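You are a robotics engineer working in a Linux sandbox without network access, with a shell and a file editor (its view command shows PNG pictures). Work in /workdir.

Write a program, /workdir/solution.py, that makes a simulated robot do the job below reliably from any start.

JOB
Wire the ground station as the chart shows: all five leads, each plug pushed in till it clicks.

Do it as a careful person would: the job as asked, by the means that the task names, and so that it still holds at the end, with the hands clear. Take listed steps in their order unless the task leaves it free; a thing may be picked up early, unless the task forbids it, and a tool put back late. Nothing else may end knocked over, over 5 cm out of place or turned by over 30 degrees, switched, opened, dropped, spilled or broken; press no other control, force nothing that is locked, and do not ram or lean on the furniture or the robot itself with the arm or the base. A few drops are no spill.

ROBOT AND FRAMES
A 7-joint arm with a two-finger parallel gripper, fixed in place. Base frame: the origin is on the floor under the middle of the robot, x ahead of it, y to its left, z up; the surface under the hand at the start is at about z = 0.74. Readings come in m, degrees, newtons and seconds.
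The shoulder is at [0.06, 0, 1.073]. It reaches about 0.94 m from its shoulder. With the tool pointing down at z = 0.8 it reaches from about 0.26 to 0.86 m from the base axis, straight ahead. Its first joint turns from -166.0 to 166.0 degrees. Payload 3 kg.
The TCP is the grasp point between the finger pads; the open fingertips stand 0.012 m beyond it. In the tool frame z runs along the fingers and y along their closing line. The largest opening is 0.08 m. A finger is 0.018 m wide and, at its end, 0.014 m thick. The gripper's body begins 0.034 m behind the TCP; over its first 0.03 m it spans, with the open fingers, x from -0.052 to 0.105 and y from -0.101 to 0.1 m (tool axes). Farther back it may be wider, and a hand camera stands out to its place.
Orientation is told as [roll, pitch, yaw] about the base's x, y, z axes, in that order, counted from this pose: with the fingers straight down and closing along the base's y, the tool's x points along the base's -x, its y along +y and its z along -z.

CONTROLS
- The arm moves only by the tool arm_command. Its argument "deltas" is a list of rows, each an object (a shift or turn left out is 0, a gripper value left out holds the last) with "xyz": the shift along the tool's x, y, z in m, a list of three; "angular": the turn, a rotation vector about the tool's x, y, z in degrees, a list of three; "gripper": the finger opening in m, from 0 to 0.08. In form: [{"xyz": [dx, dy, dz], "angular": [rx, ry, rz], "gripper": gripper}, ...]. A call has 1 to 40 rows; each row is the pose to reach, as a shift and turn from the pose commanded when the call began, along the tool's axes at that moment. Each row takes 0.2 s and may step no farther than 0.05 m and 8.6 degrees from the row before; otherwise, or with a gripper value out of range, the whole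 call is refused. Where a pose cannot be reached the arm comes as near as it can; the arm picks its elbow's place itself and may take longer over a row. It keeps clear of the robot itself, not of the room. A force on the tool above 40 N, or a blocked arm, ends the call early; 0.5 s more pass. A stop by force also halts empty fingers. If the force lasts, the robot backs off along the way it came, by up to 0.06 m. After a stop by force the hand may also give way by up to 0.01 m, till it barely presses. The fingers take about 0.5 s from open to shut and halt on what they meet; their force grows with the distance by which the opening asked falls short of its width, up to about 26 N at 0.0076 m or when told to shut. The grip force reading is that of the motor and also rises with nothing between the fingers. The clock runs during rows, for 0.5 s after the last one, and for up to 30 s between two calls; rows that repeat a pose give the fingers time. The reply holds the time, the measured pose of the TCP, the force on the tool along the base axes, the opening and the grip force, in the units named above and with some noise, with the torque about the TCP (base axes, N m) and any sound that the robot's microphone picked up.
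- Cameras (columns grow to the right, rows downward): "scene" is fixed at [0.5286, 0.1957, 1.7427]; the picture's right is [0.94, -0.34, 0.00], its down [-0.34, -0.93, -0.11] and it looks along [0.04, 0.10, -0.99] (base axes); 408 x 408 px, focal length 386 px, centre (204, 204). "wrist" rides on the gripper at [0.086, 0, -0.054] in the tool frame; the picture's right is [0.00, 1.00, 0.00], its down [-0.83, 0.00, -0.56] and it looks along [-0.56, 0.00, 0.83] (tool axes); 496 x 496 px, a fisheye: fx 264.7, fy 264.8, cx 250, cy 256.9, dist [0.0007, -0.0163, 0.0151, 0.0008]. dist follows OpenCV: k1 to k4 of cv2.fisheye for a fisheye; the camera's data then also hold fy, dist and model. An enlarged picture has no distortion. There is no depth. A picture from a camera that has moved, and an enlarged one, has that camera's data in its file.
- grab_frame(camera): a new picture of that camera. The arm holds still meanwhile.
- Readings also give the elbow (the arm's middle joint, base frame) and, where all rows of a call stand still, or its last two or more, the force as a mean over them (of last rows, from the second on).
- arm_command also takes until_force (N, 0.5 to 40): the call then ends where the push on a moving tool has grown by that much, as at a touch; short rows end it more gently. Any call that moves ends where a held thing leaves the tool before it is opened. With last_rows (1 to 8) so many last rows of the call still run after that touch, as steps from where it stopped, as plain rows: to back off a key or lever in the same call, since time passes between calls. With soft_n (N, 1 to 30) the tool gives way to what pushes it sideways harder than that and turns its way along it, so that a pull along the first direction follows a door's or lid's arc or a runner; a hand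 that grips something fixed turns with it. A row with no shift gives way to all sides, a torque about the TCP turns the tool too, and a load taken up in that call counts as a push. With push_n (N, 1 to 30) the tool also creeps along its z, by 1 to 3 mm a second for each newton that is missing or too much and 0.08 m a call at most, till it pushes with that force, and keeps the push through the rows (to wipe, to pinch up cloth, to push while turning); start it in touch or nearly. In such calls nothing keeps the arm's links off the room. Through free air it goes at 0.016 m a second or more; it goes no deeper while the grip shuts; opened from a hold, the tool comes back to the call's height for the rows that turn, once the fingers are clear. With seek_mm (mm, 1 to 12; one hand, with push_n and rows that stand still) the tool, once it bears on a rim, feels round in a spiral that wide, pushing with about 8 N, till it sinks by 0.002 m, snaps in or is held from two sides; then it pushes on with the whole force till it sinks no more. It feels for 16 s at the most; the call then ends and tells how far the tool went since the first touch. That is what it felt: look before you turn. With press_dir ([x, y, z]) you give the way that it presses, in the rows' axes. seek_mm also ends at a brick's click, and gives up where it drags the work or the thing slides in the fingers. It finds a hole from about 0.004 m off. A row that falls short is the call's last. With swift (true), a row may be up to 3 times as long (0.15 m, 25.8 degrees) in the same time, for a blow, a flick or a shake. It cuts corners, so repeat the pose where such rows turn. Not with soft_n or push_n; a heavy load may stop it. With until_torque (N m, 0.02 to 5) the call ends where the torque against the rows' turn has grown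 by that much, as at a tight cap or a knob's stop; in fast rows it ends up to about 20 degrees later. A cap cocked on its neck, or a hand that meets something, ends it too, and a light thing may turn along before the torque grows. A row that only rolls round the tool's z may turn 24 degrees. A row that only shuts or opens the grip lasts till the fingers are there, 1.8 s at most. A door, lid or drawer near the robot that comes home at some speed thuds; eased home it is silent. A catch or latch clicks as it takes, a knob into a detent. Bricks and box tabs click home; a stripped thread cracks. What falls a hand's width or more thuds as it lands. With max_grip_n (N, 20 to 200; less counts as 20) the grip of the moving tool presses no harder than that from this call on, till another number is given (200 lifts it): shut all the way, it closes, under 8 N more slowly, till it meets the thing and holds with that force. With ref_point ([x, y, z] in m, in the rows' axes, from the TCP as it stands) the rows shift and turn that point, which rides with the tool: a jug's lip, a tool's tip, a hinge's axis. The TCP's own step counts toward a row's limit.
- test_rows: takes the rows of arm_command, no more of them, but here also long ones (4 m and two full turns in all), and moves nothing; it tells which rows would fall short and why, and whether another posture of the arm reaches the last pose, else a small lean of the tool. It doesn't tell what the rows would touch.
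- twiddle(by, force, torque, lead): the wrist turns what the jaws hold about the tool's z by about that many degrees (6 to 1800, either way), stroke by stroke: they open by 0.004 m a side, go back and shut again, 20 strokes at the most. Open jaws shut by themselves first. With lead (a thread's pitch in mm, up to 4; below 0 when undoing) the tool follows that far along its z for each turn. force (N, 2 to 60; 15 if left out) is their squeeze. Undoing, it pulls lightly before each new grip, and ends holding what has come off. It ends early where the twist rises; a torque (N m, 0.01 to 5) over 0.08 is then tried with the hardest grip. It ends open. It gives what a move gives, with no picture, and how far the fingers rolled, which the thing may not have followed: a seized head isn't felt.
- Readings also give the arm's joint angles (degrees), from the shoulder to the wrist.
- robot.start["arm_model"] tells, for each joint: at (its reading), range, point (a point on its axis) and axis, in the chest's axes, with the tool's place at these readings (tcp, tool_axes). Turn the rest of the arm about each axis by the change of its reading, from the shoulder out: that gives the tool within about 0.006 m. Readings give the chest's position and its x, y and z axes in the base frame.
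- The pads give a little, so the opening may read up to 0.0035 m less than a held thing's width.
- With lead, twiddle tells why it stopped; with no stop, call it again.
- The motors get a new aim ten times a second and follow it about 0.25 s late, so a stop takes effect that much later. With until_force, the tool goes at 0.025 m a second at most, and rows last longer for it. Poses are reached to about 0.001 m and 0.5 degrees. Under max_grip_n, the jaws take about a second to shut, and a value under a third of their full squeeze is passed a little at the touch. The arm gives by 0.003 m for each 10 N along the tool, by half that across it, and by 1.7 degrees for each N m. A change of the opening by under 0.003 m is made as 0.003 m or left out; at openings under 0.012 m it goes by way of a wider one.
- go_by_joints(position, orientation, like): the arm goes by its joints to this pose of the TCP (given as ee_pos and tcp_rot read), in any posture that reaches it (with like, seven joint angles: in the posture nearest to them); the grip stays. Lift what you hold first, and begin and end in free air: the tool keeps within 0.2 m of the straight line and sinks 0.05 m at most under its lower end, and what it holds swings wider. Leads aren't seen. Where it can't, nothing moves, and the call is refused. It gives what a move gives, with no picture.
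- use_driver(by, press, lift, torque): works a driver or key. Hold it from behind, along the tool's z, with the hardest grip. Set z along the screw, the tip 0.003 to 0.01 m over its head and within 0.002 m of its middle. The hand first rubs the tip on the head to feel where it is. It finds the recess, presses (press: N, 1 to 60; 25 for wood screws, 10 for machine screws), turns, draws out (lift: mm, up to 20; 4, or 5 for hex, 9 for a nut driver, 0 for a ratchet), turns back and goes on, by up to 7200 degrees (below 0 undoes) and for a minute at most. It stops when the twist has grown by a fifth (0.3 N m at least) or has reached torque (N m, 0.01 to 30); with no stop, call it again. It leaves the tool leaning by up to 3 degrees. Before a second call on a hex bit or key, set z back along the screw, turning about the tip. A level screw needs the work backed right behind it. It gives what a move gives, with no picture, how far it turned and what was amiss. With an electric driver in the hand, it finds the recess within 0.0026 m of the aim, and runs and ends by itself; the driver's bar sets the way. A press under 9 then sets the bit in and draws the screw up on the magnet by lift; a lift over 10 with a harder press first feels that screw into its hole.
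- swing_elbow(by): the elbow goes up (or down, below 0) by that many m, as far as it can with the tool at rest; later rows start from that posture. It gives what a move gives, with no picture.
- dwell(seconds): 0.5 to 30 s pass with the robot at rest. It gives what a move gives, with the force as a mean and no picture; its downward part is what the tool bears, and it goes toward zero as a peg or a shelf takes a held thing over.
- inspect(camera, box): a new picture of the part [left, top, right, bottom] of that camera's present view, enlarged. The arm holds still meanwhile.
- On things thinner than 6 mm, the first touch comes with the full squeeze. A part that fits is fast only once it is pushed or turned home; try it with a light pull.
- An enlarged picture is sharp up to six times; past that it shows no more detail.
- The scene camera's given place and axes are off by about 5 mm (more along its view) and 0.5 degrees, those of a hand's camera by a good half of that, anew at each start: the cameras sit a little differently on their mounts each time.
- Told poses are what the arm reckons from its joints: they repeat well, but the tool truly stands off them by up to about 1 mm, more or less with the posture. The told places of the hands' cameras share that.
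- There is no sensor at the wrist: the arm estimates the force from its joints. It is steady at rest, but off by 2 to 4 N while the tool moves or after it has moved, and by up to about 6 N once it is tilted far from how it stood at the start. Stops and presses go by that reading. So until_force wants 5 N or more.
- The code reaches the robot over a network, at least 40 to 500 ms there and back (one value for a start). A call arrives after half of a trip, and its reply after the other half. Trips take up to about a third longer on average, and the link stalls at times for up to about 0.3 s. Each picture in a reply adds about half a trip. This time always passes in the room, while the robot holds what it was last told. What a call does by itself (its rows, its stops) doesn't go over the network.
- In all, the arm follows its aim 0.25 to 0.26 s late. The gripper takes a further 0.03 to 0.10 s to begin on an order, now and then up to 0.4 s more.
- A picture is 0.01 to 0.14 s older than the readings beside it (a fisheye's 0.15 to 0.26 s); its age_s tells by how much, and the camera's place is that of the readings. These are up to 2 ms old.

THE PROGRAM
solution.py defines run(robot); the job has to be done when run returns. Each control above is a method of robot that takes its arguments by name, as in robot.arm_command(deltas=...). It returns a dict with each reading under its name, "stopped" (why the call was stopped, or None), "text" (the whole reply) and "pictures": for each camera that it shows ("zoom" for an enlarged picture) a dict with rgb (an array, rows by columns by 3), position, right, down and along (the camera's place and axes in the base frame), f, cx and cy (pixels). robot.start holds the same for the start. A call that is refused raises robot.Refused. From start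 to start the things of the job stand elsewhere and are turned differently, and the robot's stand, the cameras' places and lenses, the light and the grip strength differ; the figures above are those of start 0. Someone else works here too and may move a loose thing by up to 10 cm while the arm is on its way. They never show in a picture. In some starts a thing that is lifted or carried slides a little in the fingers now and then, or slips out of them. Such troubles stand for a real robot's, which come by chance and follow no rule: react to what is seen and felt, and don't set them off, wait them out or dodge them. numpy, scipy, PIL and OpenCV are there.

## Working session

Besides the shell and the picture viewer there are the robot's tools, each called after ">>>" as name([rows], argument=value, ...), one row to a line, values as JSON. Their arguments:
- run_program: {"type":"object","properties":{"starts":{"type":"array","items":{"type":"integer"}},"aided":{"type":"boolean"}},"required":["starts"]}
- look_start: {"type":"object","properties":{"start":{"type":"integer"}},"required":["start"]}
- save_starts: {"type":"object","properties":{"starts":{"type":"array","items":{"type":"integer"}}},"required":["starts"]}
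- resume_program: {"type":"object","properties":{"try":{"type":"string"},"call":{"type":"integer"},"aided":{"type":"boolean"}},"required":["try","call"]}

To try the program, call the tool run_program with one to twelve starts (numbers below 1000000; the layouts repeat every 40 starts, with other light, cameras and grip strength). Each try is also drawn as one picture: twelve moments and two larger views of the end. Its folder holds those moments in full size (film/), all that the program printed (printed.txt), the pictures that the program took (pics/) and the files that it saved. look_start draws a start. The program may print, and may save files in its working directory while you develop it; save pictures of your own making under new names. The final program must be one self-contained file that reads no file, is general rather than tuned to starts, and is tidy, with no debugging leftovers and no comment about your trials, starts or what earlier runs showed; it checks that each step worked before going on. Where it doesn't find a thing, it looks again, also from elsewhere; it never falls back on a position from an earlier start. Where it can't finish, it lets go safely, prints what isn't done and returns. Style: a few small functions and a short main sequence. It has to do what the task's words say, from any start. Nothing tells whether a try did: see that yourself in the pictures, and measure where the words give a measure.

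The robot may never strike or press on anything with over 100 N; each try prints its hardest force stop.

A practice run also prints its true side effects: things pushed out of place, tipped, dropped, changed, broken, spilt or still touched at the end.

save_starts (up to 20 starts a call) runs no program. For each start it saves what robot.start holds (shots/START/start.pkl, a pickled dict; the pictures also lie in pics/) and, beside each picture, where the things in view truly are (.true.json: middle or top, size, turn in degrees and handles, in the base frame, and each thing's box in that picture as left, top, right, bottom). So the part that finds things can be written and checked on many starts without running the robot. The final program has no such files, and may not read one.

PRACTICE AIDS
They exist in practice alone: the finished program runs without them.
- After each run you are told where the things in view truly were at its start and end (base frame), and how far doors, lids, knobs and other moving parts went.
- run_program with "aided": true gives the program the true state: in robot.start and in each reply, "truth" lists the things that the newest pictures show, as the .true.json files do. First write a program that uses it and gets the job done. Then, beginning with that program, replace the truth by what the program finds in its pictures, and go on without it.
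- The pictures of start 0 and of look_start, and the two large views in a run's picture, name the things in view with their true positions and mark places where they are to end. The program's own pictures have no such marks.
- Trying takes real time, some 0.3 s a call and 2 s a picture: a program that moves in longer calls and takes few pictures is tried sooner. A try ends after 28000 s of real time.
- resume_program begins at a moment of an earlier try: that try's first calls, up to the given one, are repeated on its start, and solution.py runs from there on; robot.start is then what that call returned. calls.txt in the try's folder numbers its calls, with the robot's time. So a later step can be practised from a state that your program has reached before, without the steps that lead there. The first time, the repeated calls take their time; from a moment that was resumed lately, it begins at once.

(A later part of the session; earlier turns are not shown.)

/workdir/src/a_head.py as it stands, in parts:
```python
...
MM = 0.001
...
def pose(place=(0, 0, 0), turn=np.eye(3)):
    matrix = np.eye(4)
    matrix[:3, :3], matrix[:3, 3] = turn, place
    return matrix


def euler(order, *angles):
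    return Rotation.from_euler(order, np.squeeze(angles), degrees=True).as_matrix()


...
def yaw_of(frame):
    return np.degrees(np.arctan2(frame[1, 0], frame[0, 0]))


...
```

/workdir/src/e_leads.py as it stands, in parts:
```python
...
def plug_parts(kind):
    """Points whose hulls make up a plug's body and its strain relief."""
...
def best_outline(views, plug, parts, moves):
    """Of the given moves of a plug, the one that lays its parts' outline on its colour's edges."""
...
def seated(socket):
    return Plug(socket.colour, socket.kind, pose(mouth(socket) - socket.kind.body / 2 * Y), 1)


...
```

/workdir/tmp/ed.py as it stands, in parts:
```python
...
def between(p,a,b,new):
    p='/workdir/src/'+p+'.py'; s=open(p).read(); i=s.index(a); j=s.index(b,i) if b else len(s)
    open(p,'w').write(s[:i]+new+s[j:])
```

```bash
cd /workdir && cat src/f_plan.py; cat tmp/rv.py; cat tmp/ed.py; cat build.sh b.sh; ls -t tmp | head -20; ls runs | tail -22
```

```text
# ---------------------------------------------------------------- choosing a grasp

# The fingers come down at `entry` and go on to `tool`; they take the plug itself or its cable.
Grasp = namedtuple('Grasp', 'cost plug tool entry opening by_cable')
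FINGER_HALF, FINGER_THICK, FINGERTIP = 9 * MM, 14 * MM, 12 * MM
RIM = np.array([corner for along in np.linspace(-1, 1, 25)
                for corner in ((along, 1, 0), (along, -1, 0), (1, along, 0), (-1, along, 0))])
PALM = MM * np.vstack([RIM * (21, 102, 0) + (0, 0, -34), RIM * (12, 17, 0) + (-41, 0, -46),
                       RIM * (17, 14, 0) + (92, 0, -51)])
# Ways in: how far from the grasp the fingers come down, and whether they slide from there over the lead.
SLIDES = ([(side * far * Y, False) for side in (-1, 1) for far in (0.014, 0.026)]
          + [(far * euler('z', angle) @ Y, True) for angle in range(0, 360, 45) for far in (0.016, 0.03)])


def walls(scene):
    """What the hand must keep off: the left, right, front and top of each fixed thing."""
    plugs = [(socket.x - socket.kind.width / 2 - 2 * MM, socket.x + socket.kind.width / 2 + 2 * MM,
              -socket.kind.body - RELIEF - 3 * MM, SOCKET_Z + socket.kind.height / 2 + MM)
             for socket in SOCKETS if scene.outs[socket] < np.inf]
    return np.array([(-0.028, 0.484, -3 * MM, BOX_TOP + 1.5 * MM), (-0.1, 1, 0.049, 1), (0.73, 1, -0.08, 1)]
                    + plugs)


def has_room(arm, fixed, tool, opening):
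    """Whether the arm reaches that pose with its hand clear of the fixed things."""
    fingers = [RIM * (FINGER_HALF, opening / 2 + FINGER_THICK + flare, 0) + (FINGERTIP - 3.5 * flare) * Z
               for flare in (0, 5 * MM, 11 * MM)]
    x, y, z = apply(tool, np.vstack([PALM, *fingers])).T[..., None]
    left, right, front, top = fixed.T
    return (-125 < heading_of(tool) < 195 and arm.overreach(tool)[0] < 0
            and not np.any((x > left) & (x < right) & (y > front) & (z < top)))


def low_hand(place, heading, lean):
    """The hand with the lowest corner of its fingertips just over the place."""
    tilt = np.radians(lean)
    return hand(place + (FINGERTIP * np.cos(tilt) + FINGER_HALF * np.sin(tilt) + 0.8 * MM) * Z, heading, lean)


def lean_of(tool):
    return np.degrees(np.arcsin(-tool[2, 0]))


def crowding(points, place, heading, opening, margin=1.5 * MM):
    """For each point, how surely it lies under or between fingers that come down at the place."""
    across, along, _ = ((points - place) @ euler('z', heading)).T
    inside = np.minimum(FINGER_HALF - abs(along), opening / 2 + FINGER_THICK - abs(across))
    return ramp(inside, -margin, margin)


def way_in(points, place, top, heading, opening):
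    """The cost and the start of the best way in: straight down, or pushing aside what hangs over."""
    there = crowding(points, place, heading, opening) * (points[:, 2] > place[2] + MM)
    ways = [(0.4 * there.sum(), np.zeros(3))]
    for offset, over in SLIDES if ways[0][0] > 1.5 else []:
        offset = euler('z', heading) @ offset + max((top + 2.5 * MM if over else 5 * MM) - place[2], 0) * Z
        low = points[:, 2] < place[2] + offset[2] + MM
        blocked = there[low].sum() + crowding(points[~low], place + offset, heading, opening).sum()
        ways.append((1 + 50 * np.linalg.norm(offset) + 0.4 * blocked, offset))
    return sorted(ways, key=lambda way: way[0])


def strangers(scene, plug, strip, half_width, within=0.07):
    """The points round about a strip of the plug's lead, less those of the strip itself."""
    across, along, _ = apply(np.linalg.inv(strip), scene.points).T
    own = (abs(across) < half_width + 3 * MM) & (scene.colours == plug.colour)
    nose = apply(np.linalg.inv(plug.pose), scene.points) - (0, plug.kind.body / 2 + 3 * MM, 0)
    metal = (abs(nose) < (plug.kind.nose_width / 2 + 3 * MM, plug.kind.nose, 8 * MM)).all(1)
    return scene.points[(np.hypot(across, along) < within) & ~own & ~metal]


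def grasps(arm, scene, plug, socket):
    """Ways to take the plug, and ways to pinch its cable so as to draw it clear."""
    fixed, width = walls(scene), plug.kind.width
    spots = []
    points = strangers(scene, plug, plug.pose, width / 2)
    for along, rise, skew in itertools.product((-3, 0, -7), (0, 4.3), (0, -10, 10, -20, 20, -32, 32)):
        place = apply(plug.pose, (0, along * MM, -plug.kind.height / 2))
        place[2] = max(place[2] - 2.5 * MM, rise * MM)
        cost = abs(along + 2) / 4 + (skew / 16) ** 2 + 0.7 * rise + 20 * max(0.9 - plug.score, 0)
        spots.append((cost, points, place, max(plug.pose[2, 3], 5 * MM) + plug.kind.height / 2, yaw_of(plug.pose),
                      skew, width, False))
    for count, spot in enumerate(follow_cable(scene.points[scene.colours == plug.colour], plug)[1:11]):
        points, place = strangers(scene, plug, spot, CABLE / 2), spot[:3, 3] * (1, 1, 0)
        place[2] = max(spot[2, 3] - 7 * MM, -0.3 * MM)
        spots += [(6 + 0.4 * count + abs(skew) / 20, points, place, spot[2, 3] + CABLE, yaw_of(spot),
                   skew, CABLE + 3 * MM, True) for skew in (0, -20, 20, -40, 40)]
    for cost, points, place, top, heading, skew, width, by_cable in spots:
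        slant = np.radians(abs(skew))
        opening = width / np.cos(slant) + 2 * FINGER_HALF * np.tan(slant) + 6 * MM
        for lean in (0, 3, 6, 10, 13):
            tool = low_hand(place, heading + skew, lean)
            at_socket = hand(mouth(socket) + (0, -0.008, 0.007), 0, lean)
            if has_room(arm, fixed, tool, opening) and (by_cable or arm.overreach(at_socket)[0] < 0):
                ways = way_in(points, place, top, heading + skew, opening)
                extra, offset = next(way for way in ways if has_room(arm, fixed, shifted(tool, way[1]), opening))
                yield Grasp(cost + extra + (lean / 8) ** 2, plug, tool, shifted(tool, offset), opening, by_cable)
                break


def pairings(scene):
    """Each loose plug with its socket, such that a lead with like ends does not cross itself."""
    for socket in SOCKETS:
        sockets = [other for other in SOCKETS if fits(socket, other) and scene.outs[other] == np.inf]
        plugs = [plug for plug in scene.plugs if fits(plug, socket)]
        if plugs and socket in sockets:
            rightward = sum(plug.pose[:3, 0] for plug in plugs) + 0.5 * X
            plugs.sort(key=lambda plug: apply(plug.pose, -0.07 * Y) @ rightward)
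            yield plugs[min(sockets.index(socket), len(plugs) - 1)], socket


def drawback(scene, plug, socket):
    """How much harder this plug, if it goes in next, makes the rest of the job."""
    other = next(other for other in SOCKETS if other.colour == socket.colour and other != socket)
    part = np.linspace(0, 1, 60)
    arch = np.c_[socket.x + (other.x - socket.x) * part ** 2 * (3 - 2 * part), -0.03 - 0.57 * part * (1 - part)]
    covered = sum(ramp(np.linalg.norm(arch - loose.pose[:2, 3], axis=1).min(), 0.035, 0.015)
                  for loose in scene.plugs if loose.colour != plug.colour)
    if scene.outs[other] < np.inf:
        return 2 * covered - 8
    return 2 * covered + 15 * (other == SOCKETS[0]) + 5 * (other == SOCKETS[-1])


def choose(arm, scene, tried):
    """The best grasp and its socket; grasps like those already tried count as worse."""
    options = []
    for plug, socket in pairings(scene):
        cost = drawback(scene, plug, socket)
        for grasp in grasps(arm, scene, plug, socket):
            again = sum(2 * ramp(np.linalg.norm((old.tool - grasp.tool)[:3, 3]), 0.012, 0.003)
                        + 2 * (old.by_cable == grasp.by_cable and overlap(old.plug, plug))
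                        for old in tried if old.plug.colour == plug.colour)
            options.append((cost + grasp.cost + again, grasp, socket))
    return min(options, key=lambda option: option[0], default=(0, None, None))[1:]


def pushed_along(points, start, move):
    """For each point, how far shut fingers would push it on a straight move."""
    far = np.linalg.norm(move[:2])
    ahead, aside = ((points - start)[:, :2] @ [[move[0], -move[1]], [move[1], move[0]]] / far).T
    return (far + 0.012 - ahead) * ((ahead > 0) & (abs(aside) < 0.018))


def parking(arm, scene, plug, tool, tries, dragged):
    """A pose for the tool that brings the plug to a place where it is easy to take.

    The more tries it has taken, the farther the plug is brought. The farther back the cable is
    held, the more the plug follows only a pull along it.
    """
    fixed, least = walls(scene), 0.015 + 0.011 * (tries % 6)
    grip = np.linalg.inv(pose(plug.pose[:3, 3], euler('z', yaw_of(plug.pose)))) @ tool
    points = strangers(scene, plug, plug.pose, 0.012, 0.2)
    back = (tool - plug.pose)[:3, 3] * (1, 1, 0)
    trailing = ramp(np.linalg.norm(back), 0.025, 0.08)
    heading = yaw_of(plug.pose)
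    heading -= np.clip(heading - np.clip(heading, -15, 15), -45, 45) * (1 - trailing)
    opening, options = plug.kind.width + 0.012, []
    for x, y in itertools.product(np.arange(0.01, 0.58, 0.01), np.arange(-0.2, -0.055, 0.01)):
        move = np.array([x, y, 0]) - plug.pose[:3, 3] * (1, 1, 0)
        far = np.linalg.norm(move)
        if least < far < (least + 0.065 if dragged else 0.16):
            target = pose((x, y, plug.kind.height / 2), euler('z', heading)) @ grip
            if all(has_room(arm, fixed, each, opening) for each in (target, low_hand((x, y, 0), heading, 3))):
                cost = 30 * far + 0.1 * min(crowding(points, (x, y, 0), heading, opening, 0.012).sum(), 80)
                if dragged:
                    pushed = pushed_along(points, tool[:3, 3], (target - tool)[:3, 3])
                    cost += 0.3 * ramp(pushed, 0.012, 0.045).sum()
                    cost += 200 * trailing * (far - move @ back / np.linalg.norm(back))
                options.append((cost, target))
    return min(options, key=lambda option: option[0], default=(0, shifted(tool, -0.03 * Y)))[1]
from dev import *
import sys,time
g=lib('a_head','b_arm','c_station','d_survey','e_leads','f_plan'); globals().update({k:v for k,v in g.items() if k not in('project',)})
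def rundir(r): return r if '/' in str(r) else sorted(glob.glob('runs/%s'%r if '_' in str(r) else 'runs/%03d_*'%int(r)))[0]
def views_of(ls): return [LeadView(View(load(l['file']),l['frame'],l['mount'])) for l in ls]
def rounds(d):
    L=runlog(rundir(d)); out=[]; prev=None
    for l in L:
        if l['tag']=='scan':
            if prev!='scan' or len(out[-1]['scan'])==6: out.append(dict(scan=[],other=[]))
            out[-1]['scan'].append(l)
        elif out: out[-1]['other'].append(l)
        prev=l['tag']
    return out
def outline(v,p,colour=(255,0,255),im=None,n=2):
    im=v.picture['rgb'].copy() if im is None else im
    cs,_=cv2.findContours(silhouette(v,plug_parts(p.kind)[:n],p.pose),cv2.RETR_EXTERNAL,cv2.CHAIN_APPROX_NONE); cv2.drawContours(im,cs,-1,colour,1); return im
def crop(v,im,c,half,size=300):
    u=v.project(np.array(c)); r=half*v.picture['f']/np.linalg.norm(c-v.eye)
    M=np.array([[size/2/r,0,size/2-u[0]*size/2/r],[0,size/2/r,size/2-u[1]*size/2/r]])
    return cv2.warpAffine(im,M,(size,size),flags=cv2.INTER_CUBIC)

def show(run,ks,out='tmp/m.png',half=0.07,cols=6,size=300,at=None):
    d=rundir(run); R=rounds(d); S=pickle.load(open(d+'/scenes.pkl','rb')); ims=[]
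    for k in ks:
        sc=S[k]; V=views_of(R[k]['scan'])
        c=np.array(at) if at is not None else sc['grasp'][0][:3,3]*(1,1,0.4)
        W=sorted(V,key=lambda v:abs(v.eye[0]-c[0]))[:2]
        quads=[]
        if 'grasp' in sc:
            tool,entry,op=sc['grasp']
            quads=[(apply(t,[(x*9*MM,s*(op/2+y),12*MM) for x,y in((-1,0),(1,0),(1,14*MM),(-1,14*MM))]),col) for t,col in((entry,(0,160,0)),(tool,(0,255,255))) for s in(-1,1)]
        for v in W:
            im=crop(v,v.picture['rgb'],c,half,size); u=v.project(c); r=half*v.picture['f']/np.linalg.norm(c-v.eye)
            for q,col in quads: cv2.polylines(im,[np.int32((v.project(q)-u)*size/2/r+size/2)],True,col,1)
            cv2.putText(im,'r%d'%k,(3,15),0,0.5,(255,0,255),1); ims.append(im)
        im=np.full((size,size,3),60,np.uint8); px=lambda p:np.int32((np.asarray(p)[...,:2]-c[:2])*(-1,1)*size/2/half+size/2)
        PAL=dict(yellow=(255,255,0),red=(255,0,0),white=(255,255,255),blue=(0,80,255),black=(0,255,0))
        for i in np.argsort(sc['points'][:,2]):
            p=sc['points'][i]; cv2.circle(im,tuple(px(p).tolist()),2,(np.array(PAL[sc['colours'][i]])*(0.35+0.65*min(p[2]/0.036,1))).tolist(),-1)
        for q,col in quads: cv2.polylines(im,[px(q)],True,col,1)
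        for colr,kd,P,s in sc['plugs']:
            w,l=kd[1]/2,kd[3]/2; cv2.polylines(im,[px(apply(P,[(-w,-l,0),(w,-l,0),(w,l,0),(0,l+kd[4],0),(-w,l,0)]))],True,(255,0,255),1)
        ims.append(im)
    montage(ims,out,cols)
def overview(run,k,size=(900,420)):
    V=views_of(rounds(run)[k]['scan']); V.sort(key=lambda v:v.eye[0])
    P=grid(np.array([0.25,-0.12,0.015]),-X,span(0.33,0.66/size[0]),Y,span(0.33*size[1]/size[0],0.66/size[0]))
    W=[V[0],V[2],V[4]]; near=np.argmin([abs(P[...,0]-v.eye[0]) for v in W],0)
    S=[v.sample(P) for v in W]; im=np.choose(near[...,None],S).astype(np.uint8)
    cv2.putText(im,'%s r%d'%(run,k),(3,15),0,0.5,(255,0,255),1); return im
if __name__=='__main__':
    if sys.argv[1]=='o': montage([overview(sys.argv[2],int(k)) for k in sys.argv[3:]],'tmp/m.png',2)
    else: show(sys.argv[1],[int(k) for k in sys.argv[2:]])
def sub(p,*pairs):
    p='/workdir/src/'+p+'.py'; s=open(p).read()
    for a,b in pairs:
        assert s.count(a)==1,(s.count(a),a)
        s=s.replace(a,b)
    open(p,'w').write(s)
def between(p,a,b,new):
    p='/workdir/src/'+p+'.py'; s=open(p).read(); i=s.index(a); j=s.index(b,i) if b else len(s)
    open(p,'w').write(s[:i]+new+s[j:])
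#!/bin/bash
cd /workdir/src; cat "${@/%/.py}" > ../solution.py; cd ..; python3 -c "import solution"
#!/bin/bash
cd /workdir; ./build.sh a_head b_arm c_station d_survey e_leads f_plan g_act dbg dbg2 ${1:-quiet}
t_o2.py
e5.py
rows.pkl
t_p.py
m.png
t_o.py
e4.py
t_fl.py
t_re.py
e3.py
t_h4.py
t_flip2.py
t_flip.py
t_h3.py
t_h2.py
e2.py
e1.py
t_bac.py
t_dir.py
h1.py
022_start41
022_start48
022_start55
022_start70
022_start73
022_start79
023_start42
023_start43
023_start44
023_start48
023_start73
023_start79
024_start46
024_start47
024_start49
024_start50
024_start51
024_start52
024_start53
024_start54
024_start56
024_start57
```

```bash
cd /workdir && cat src/c_station.py src/d_survey.py; nproc
```

```text
# ---------------------------------------------------------------- finding the station

def box_colours(rgb):
    """How much each pixel looks like the top of each of the four boxes."""
    red, green, blue = np.moveaxis(rgb, -1, 0)
    total = red + green + blue + 30
    seen = total > 45
    plain = ramp(blue / (np.maximum(red, green) + 5), 0.75, 0.9) * seen
    return {'red': ramp((red - np.maximum(green, blue)) / total, 0.15, 0.3),
            'green': ramp((green - np.maximum(red, blue)) / total, 0.02, 0.07),
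            'grey': plain * ramp(total, 620, 520),
            'black': plain * ramp(total, 450, 330)}


def box_stencil(colour, yaw, step):
    """Weights that reward a box's colour on its top and punish it just behind and beside it."""
    offsets = span(0.3, step)
    local = grid(0, X, offsets, Y, offsets) @ euler('z', yaw) + (0.228, 0, 0)
    left, right = BOXES[colour]
    beyond = np.maximum(np.maximum(left - local[..., 0], local[..., 0] - right),
                        local[..., 1] - BOX_DEPTH)
    top = (beyond < 0) & (local[..., 1] > 0)
    rim = (beyond > 0) & (beyond < 0.03) & (local[..., 1] > 0)
    if colour in ('red', 'green'):
        return (top / top.sum() - 0.7 * rim / rim.sum()).astype(np.float32)
    return (0.4 * top / top.sum()).astype(np.float32)


def find_boxes(views, centre, half, step, yaws):
    """The score and frame of the best match of the row of boxes, facing the robot."""
    points = grid(np.array([*centre[:2], TABLE + BOX_TOP]), X, span(half, step), Y, span(half, step))
    looks = [box_colours(view.sample(points)) for view in views]
    maps = {colour: np.mean([look[colour] for look in looks], 0, np.float32) for colour in BOXES}
    best = (0, None)
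    for yaw in yaws:
        turn = euler('z', yaw)
        score = sum(cv2.filter2D(maps[colour], -1, box_stencil(colour, yaw, step),
                                 borderType=cv2.BORDER_CONSTANT) for colour in BOXES)
        score[points @ turn[:, 1] < 0.3] = 0
        if score.max() > best[0]:
            middle = points[np.unravel_index(score.argmax(), score.shape)]
            best = (score.max(), pose(middle - turn @ (0.228, 0, BOX_TOP), turn))
    return best


# A known point, on the station or (with the tool's pose) on the hand, and where a picture shows it.
Sighting = namedtuple('Sighting', 'point tool picture pixel')
PAD_CORNER = np.array([9, 9.4, 9.7]) * MM


def mouth(socket):
    return np.array([socket.x, 0, SOCKET_Z])


def bezel_match(view, socket, reach, step):
    """How well the socket's white bezel fits at each shift within `reach` on the boxes' front."""
    width, height = socket.kind.bezel
    across, down = span(width / 2 + 2 * MM, step)[None], span(height / 2 + 2 * MM, step)[:, None]
    outside = (np.hypot(across, down) - width / 2 if socket.kind.round
               else np.maximum(abs(across) - width / 2, abs(down) - height / 2))
    bezel = ramp(outside, 0.3 * MM, -0.3 * MM) * ramp(outside, -3.6 * MM, -2.8 * MM)
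    front = view.sample(grid(mouth(socket), X, span(across.max() + reach, step),
                             Z, span(down.max() + reach, step)))
    return cv2.matchTemplate(front.min(2), bezel.astype(np.float32), cv2.TM_CCOEFF_NORMED)


def peak(score, step):
    """Where a map of shifts along x and z peaks, between its cells."""
    row, column = np.clip(np.unravel_index(score.argmax(), score.shape), 1, len(score) - 2)
    fine = [0.5 * (a - c) / min(a - 2 * b + c, -1e-6)
            for a, b, c in (score[row, column - 1:column + 2], score[row - 1:row + 2, column])]
    across, up = (np.array([column, row]) + np.clip(fine, -1, 1) - len(score) // 2) * step
    return across * X + up * Z


def sight_sockets(view, sockets, reach):
    """A sighting of each of the sockets whose bezel shows clearly."""
    shift = peak(sum(np.maximum(bezel_match(view, socket, reach, 0.5 * MM), 0) ** 2
                     for socket in sockets), 0.5 * MM)
    near = View(view.picture, np.linalg.inv(pose(-shift) @ view.camera
                                            @ np.linalg.inv(View(view.picture).camera)))
    scores = [(socket, bezel_match(near, socket, 4 * MM, 0.2 * MM)) for socket in sockets]
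    return [Sighting(mouth(socket), None, view.picture,
                     near.project(mouth(socket) + peak(score, 0.2 * MM)))
            for socket, score in scores if score.max() > 0.78]


def sight_fingers(arm, gap):
    """Sightings of the corners at the fingertips where the dark pads meet the white fingers."""
    arm.move(arm.command, rest=3, grip=gap)
    tool, step, sightings = arm.told, 0.2 * MM, []
    picture = arm.look(apply(arm.measured, corners(PAD_CORNER * (1, 0, 1), (0, gap / 2 + 0.024, 0.012)))).picture
    view = View(picture, tool, arm.mount)
    across, down = np.meshgrid(span(6 * MM, step), span(6 * MM, step))
    pattern = np.where((down > 0) | (across > 4.8 * MM), 0.5, across > 0).astype(np.float32)
    for side in (-1, 1):
        corner = (PAD_CORNER + arm.gap / 2 * Y) * (1, side, 1)
        seen = view.sample(grid(corner, side * Y, span(14 * MM, step), Z, span(14 * MM, step)))
        score = cv2.matchTemplate(seen.mean(2), pattern, cv2.TM_CCOEFF_NORMED)
        outward, _, deeper = peak(score, step)
        if score.max() > 0.7:
            sightings.append(Sighting(corner, tool, picture,
                                      view.project(corner + (0, side * outward, deeper))))
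    return sightings


def adjust(arm, sightings):
    """Fits the station's frame, the camera's mount and the fingers' place; gives the misfit."""
    def unpack(x):
        shift, turn, camera_shift, camera_turn, fingers = x.reshape(5, 3)
        frame = pose(arm.frame[:3, 3] + shift * MM, euler('xyz', turn + (0, 0, yaw_of(arm.frame))))
        return frame, pose(camera_shift * MM, euler('xyz', camera_turn)), pose(fingers * MM)

    def misfit(x):
        frame, mount, tip = unpack(x)
        errors = []
        for point, tool, picture, pixel in sightings:
            view = View(picture, frame if tool is None else tool @ tip, mount)
            scale = np.linalg.norm(point - view.eye) / picture['f'] / MM
            errors += list((view.project(point) - pixel) * scale * (1 if tool is None else 3))
        spread = np.array([30, 30, 30, 0.02, 0.1, 5, 4, 4, 4, 0.4, 0.4, 0.4, 1, 1, 1])
        return np.array([*errors, *(0.2 * x / spread), 0.2 * (frame[2, 3] - TABLE) / MM])

    fit = least_squares(misfit, np.zeros(15), loss='soft_l1', f_scale=0.4)
    arm.calibrate(*unpack(fit.x))
    return np.sqrt(np.mean(fit.fun[:2 * len(sightings)] ** 2)) * MM


def survey(arm):
    """Looks at the sockets from several sides, to fix their places and the camera's mount."""
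    arm.move(hand((0.225, -0.12, 0.24)), rest=2, grip=0.08)
    whole = View(arm.robot.grab_frame(camera='wrist')['pictures']['wrist'])
    score, frame = find_boxes([whole], apply(arm.frame, (0.228, 0, 0)), 0.36, 0.004,
                              yaw_of(arm.frame) + np.arange(-12, 13))
    if score < 1.3:
        return False
    arm.calibrate(frame, np.eye(4), np.eye(4))
    arm.move(hand((0.225, -0.15, 0.09), 0, -15))
    fingers = sight_fingers(arm, 0.06) + sight_fingers(arm, 0.02)
    arm.move(arm.command, grip=0.08)
    sightings = []
    for x, heading, lean in [(0.225, 0, 25), (0.06, 0, 25), (0.06, 25, 0), (0.06, -25, 0),
                             (0.19, 25, 0), (0.27, -25, 0), (0.39, 0, 25), (0.39, 25, 5),
                             (0.39, -25, 5)]:
        place = (x, 0, 0.09 + 0.001 * lean) - 0.055 * euler('z', heading) @ Y
        arm.move(arm.within_reach(hand(place, heading, lean)), rest=2)
        sockets = [socket for socket in SOCKETS if abs(socket.x - x) < 0.09]
        view = arm.look([corners(mouth(socket), (0.015, 0, 0.015)) for socket in sockets])
        sightings += sight_sockets(view, sockets, 0.008 if len(sightings) > 4 else 0.02)
        error = adjust(arm, sightings + fingers) if sightings else np.inf
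    return len(sightings) >= 16 and len(fingers) >= 3 and error < 0.7 * MM


def find_station(arm):
    """Sets the arm's frame to the station's; looks again from higher up and round about."""
    robot, start = arm.robot, arm.measured
    views = [View(picture) for picture in robot.start['pictures'].values()]
    for swing in (0, -40, 40, None):
        score, frame = max((find_boxes(some, (0.2, 0), 0.95, 0.008, range(-180, 180, 4))
                            for some in (views, views[:1], views[1:])), key=lambda found: found[0])
        if score > 1.0:
            arm.calibrate(frame, np.eye(4), np.eye(4))
            if survey(arm):
                return True
        if swing is not None:
            lookout = pose(0.08 * Z, euler('z', swing)) @ start
            arm.move(shifted(arm.command, 0.1 * Z), np.linalg.inv(arm.frame) @ lookout, rest=2)
            views = [View(robot.grab_frame(camera=name)['pictures'][name])
                     for name in ('scene', 'wrist')]
    return False

2
```

```bash
cd /workdir && cat > tmp/e6.py <<'EOF'
from ed import *
between('e_leads','    moves = [pose(-out * Y) for out in np.arange(0, 6, 0.25) * MM]','def plug_stencil','''    plug, parts, front = seated(socket), plug_parts(socket.kind), socket.kind.body / 2 * Y
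    drawn = best_outline(views, plug, parts, [pose(-out * Y) for out in np.arange(0, 6, 0.25) * MM])
    swung = best_outline(views, plug, parts, [pose(front, euler('z', turn)) @ pose(-front) for turn in range(-12, 13)])
    return max(-drawn[1, 3], 0.45 * MM * abs(yaw_of(swung)), 0.7 * abs(aside), 0.7 * abs(up - 2 * MM) - 1.5 * MM)


''')
EOF
cd tmp && python3 e6.py && cd .. && ./b.sh
```

```text
(no output)
```

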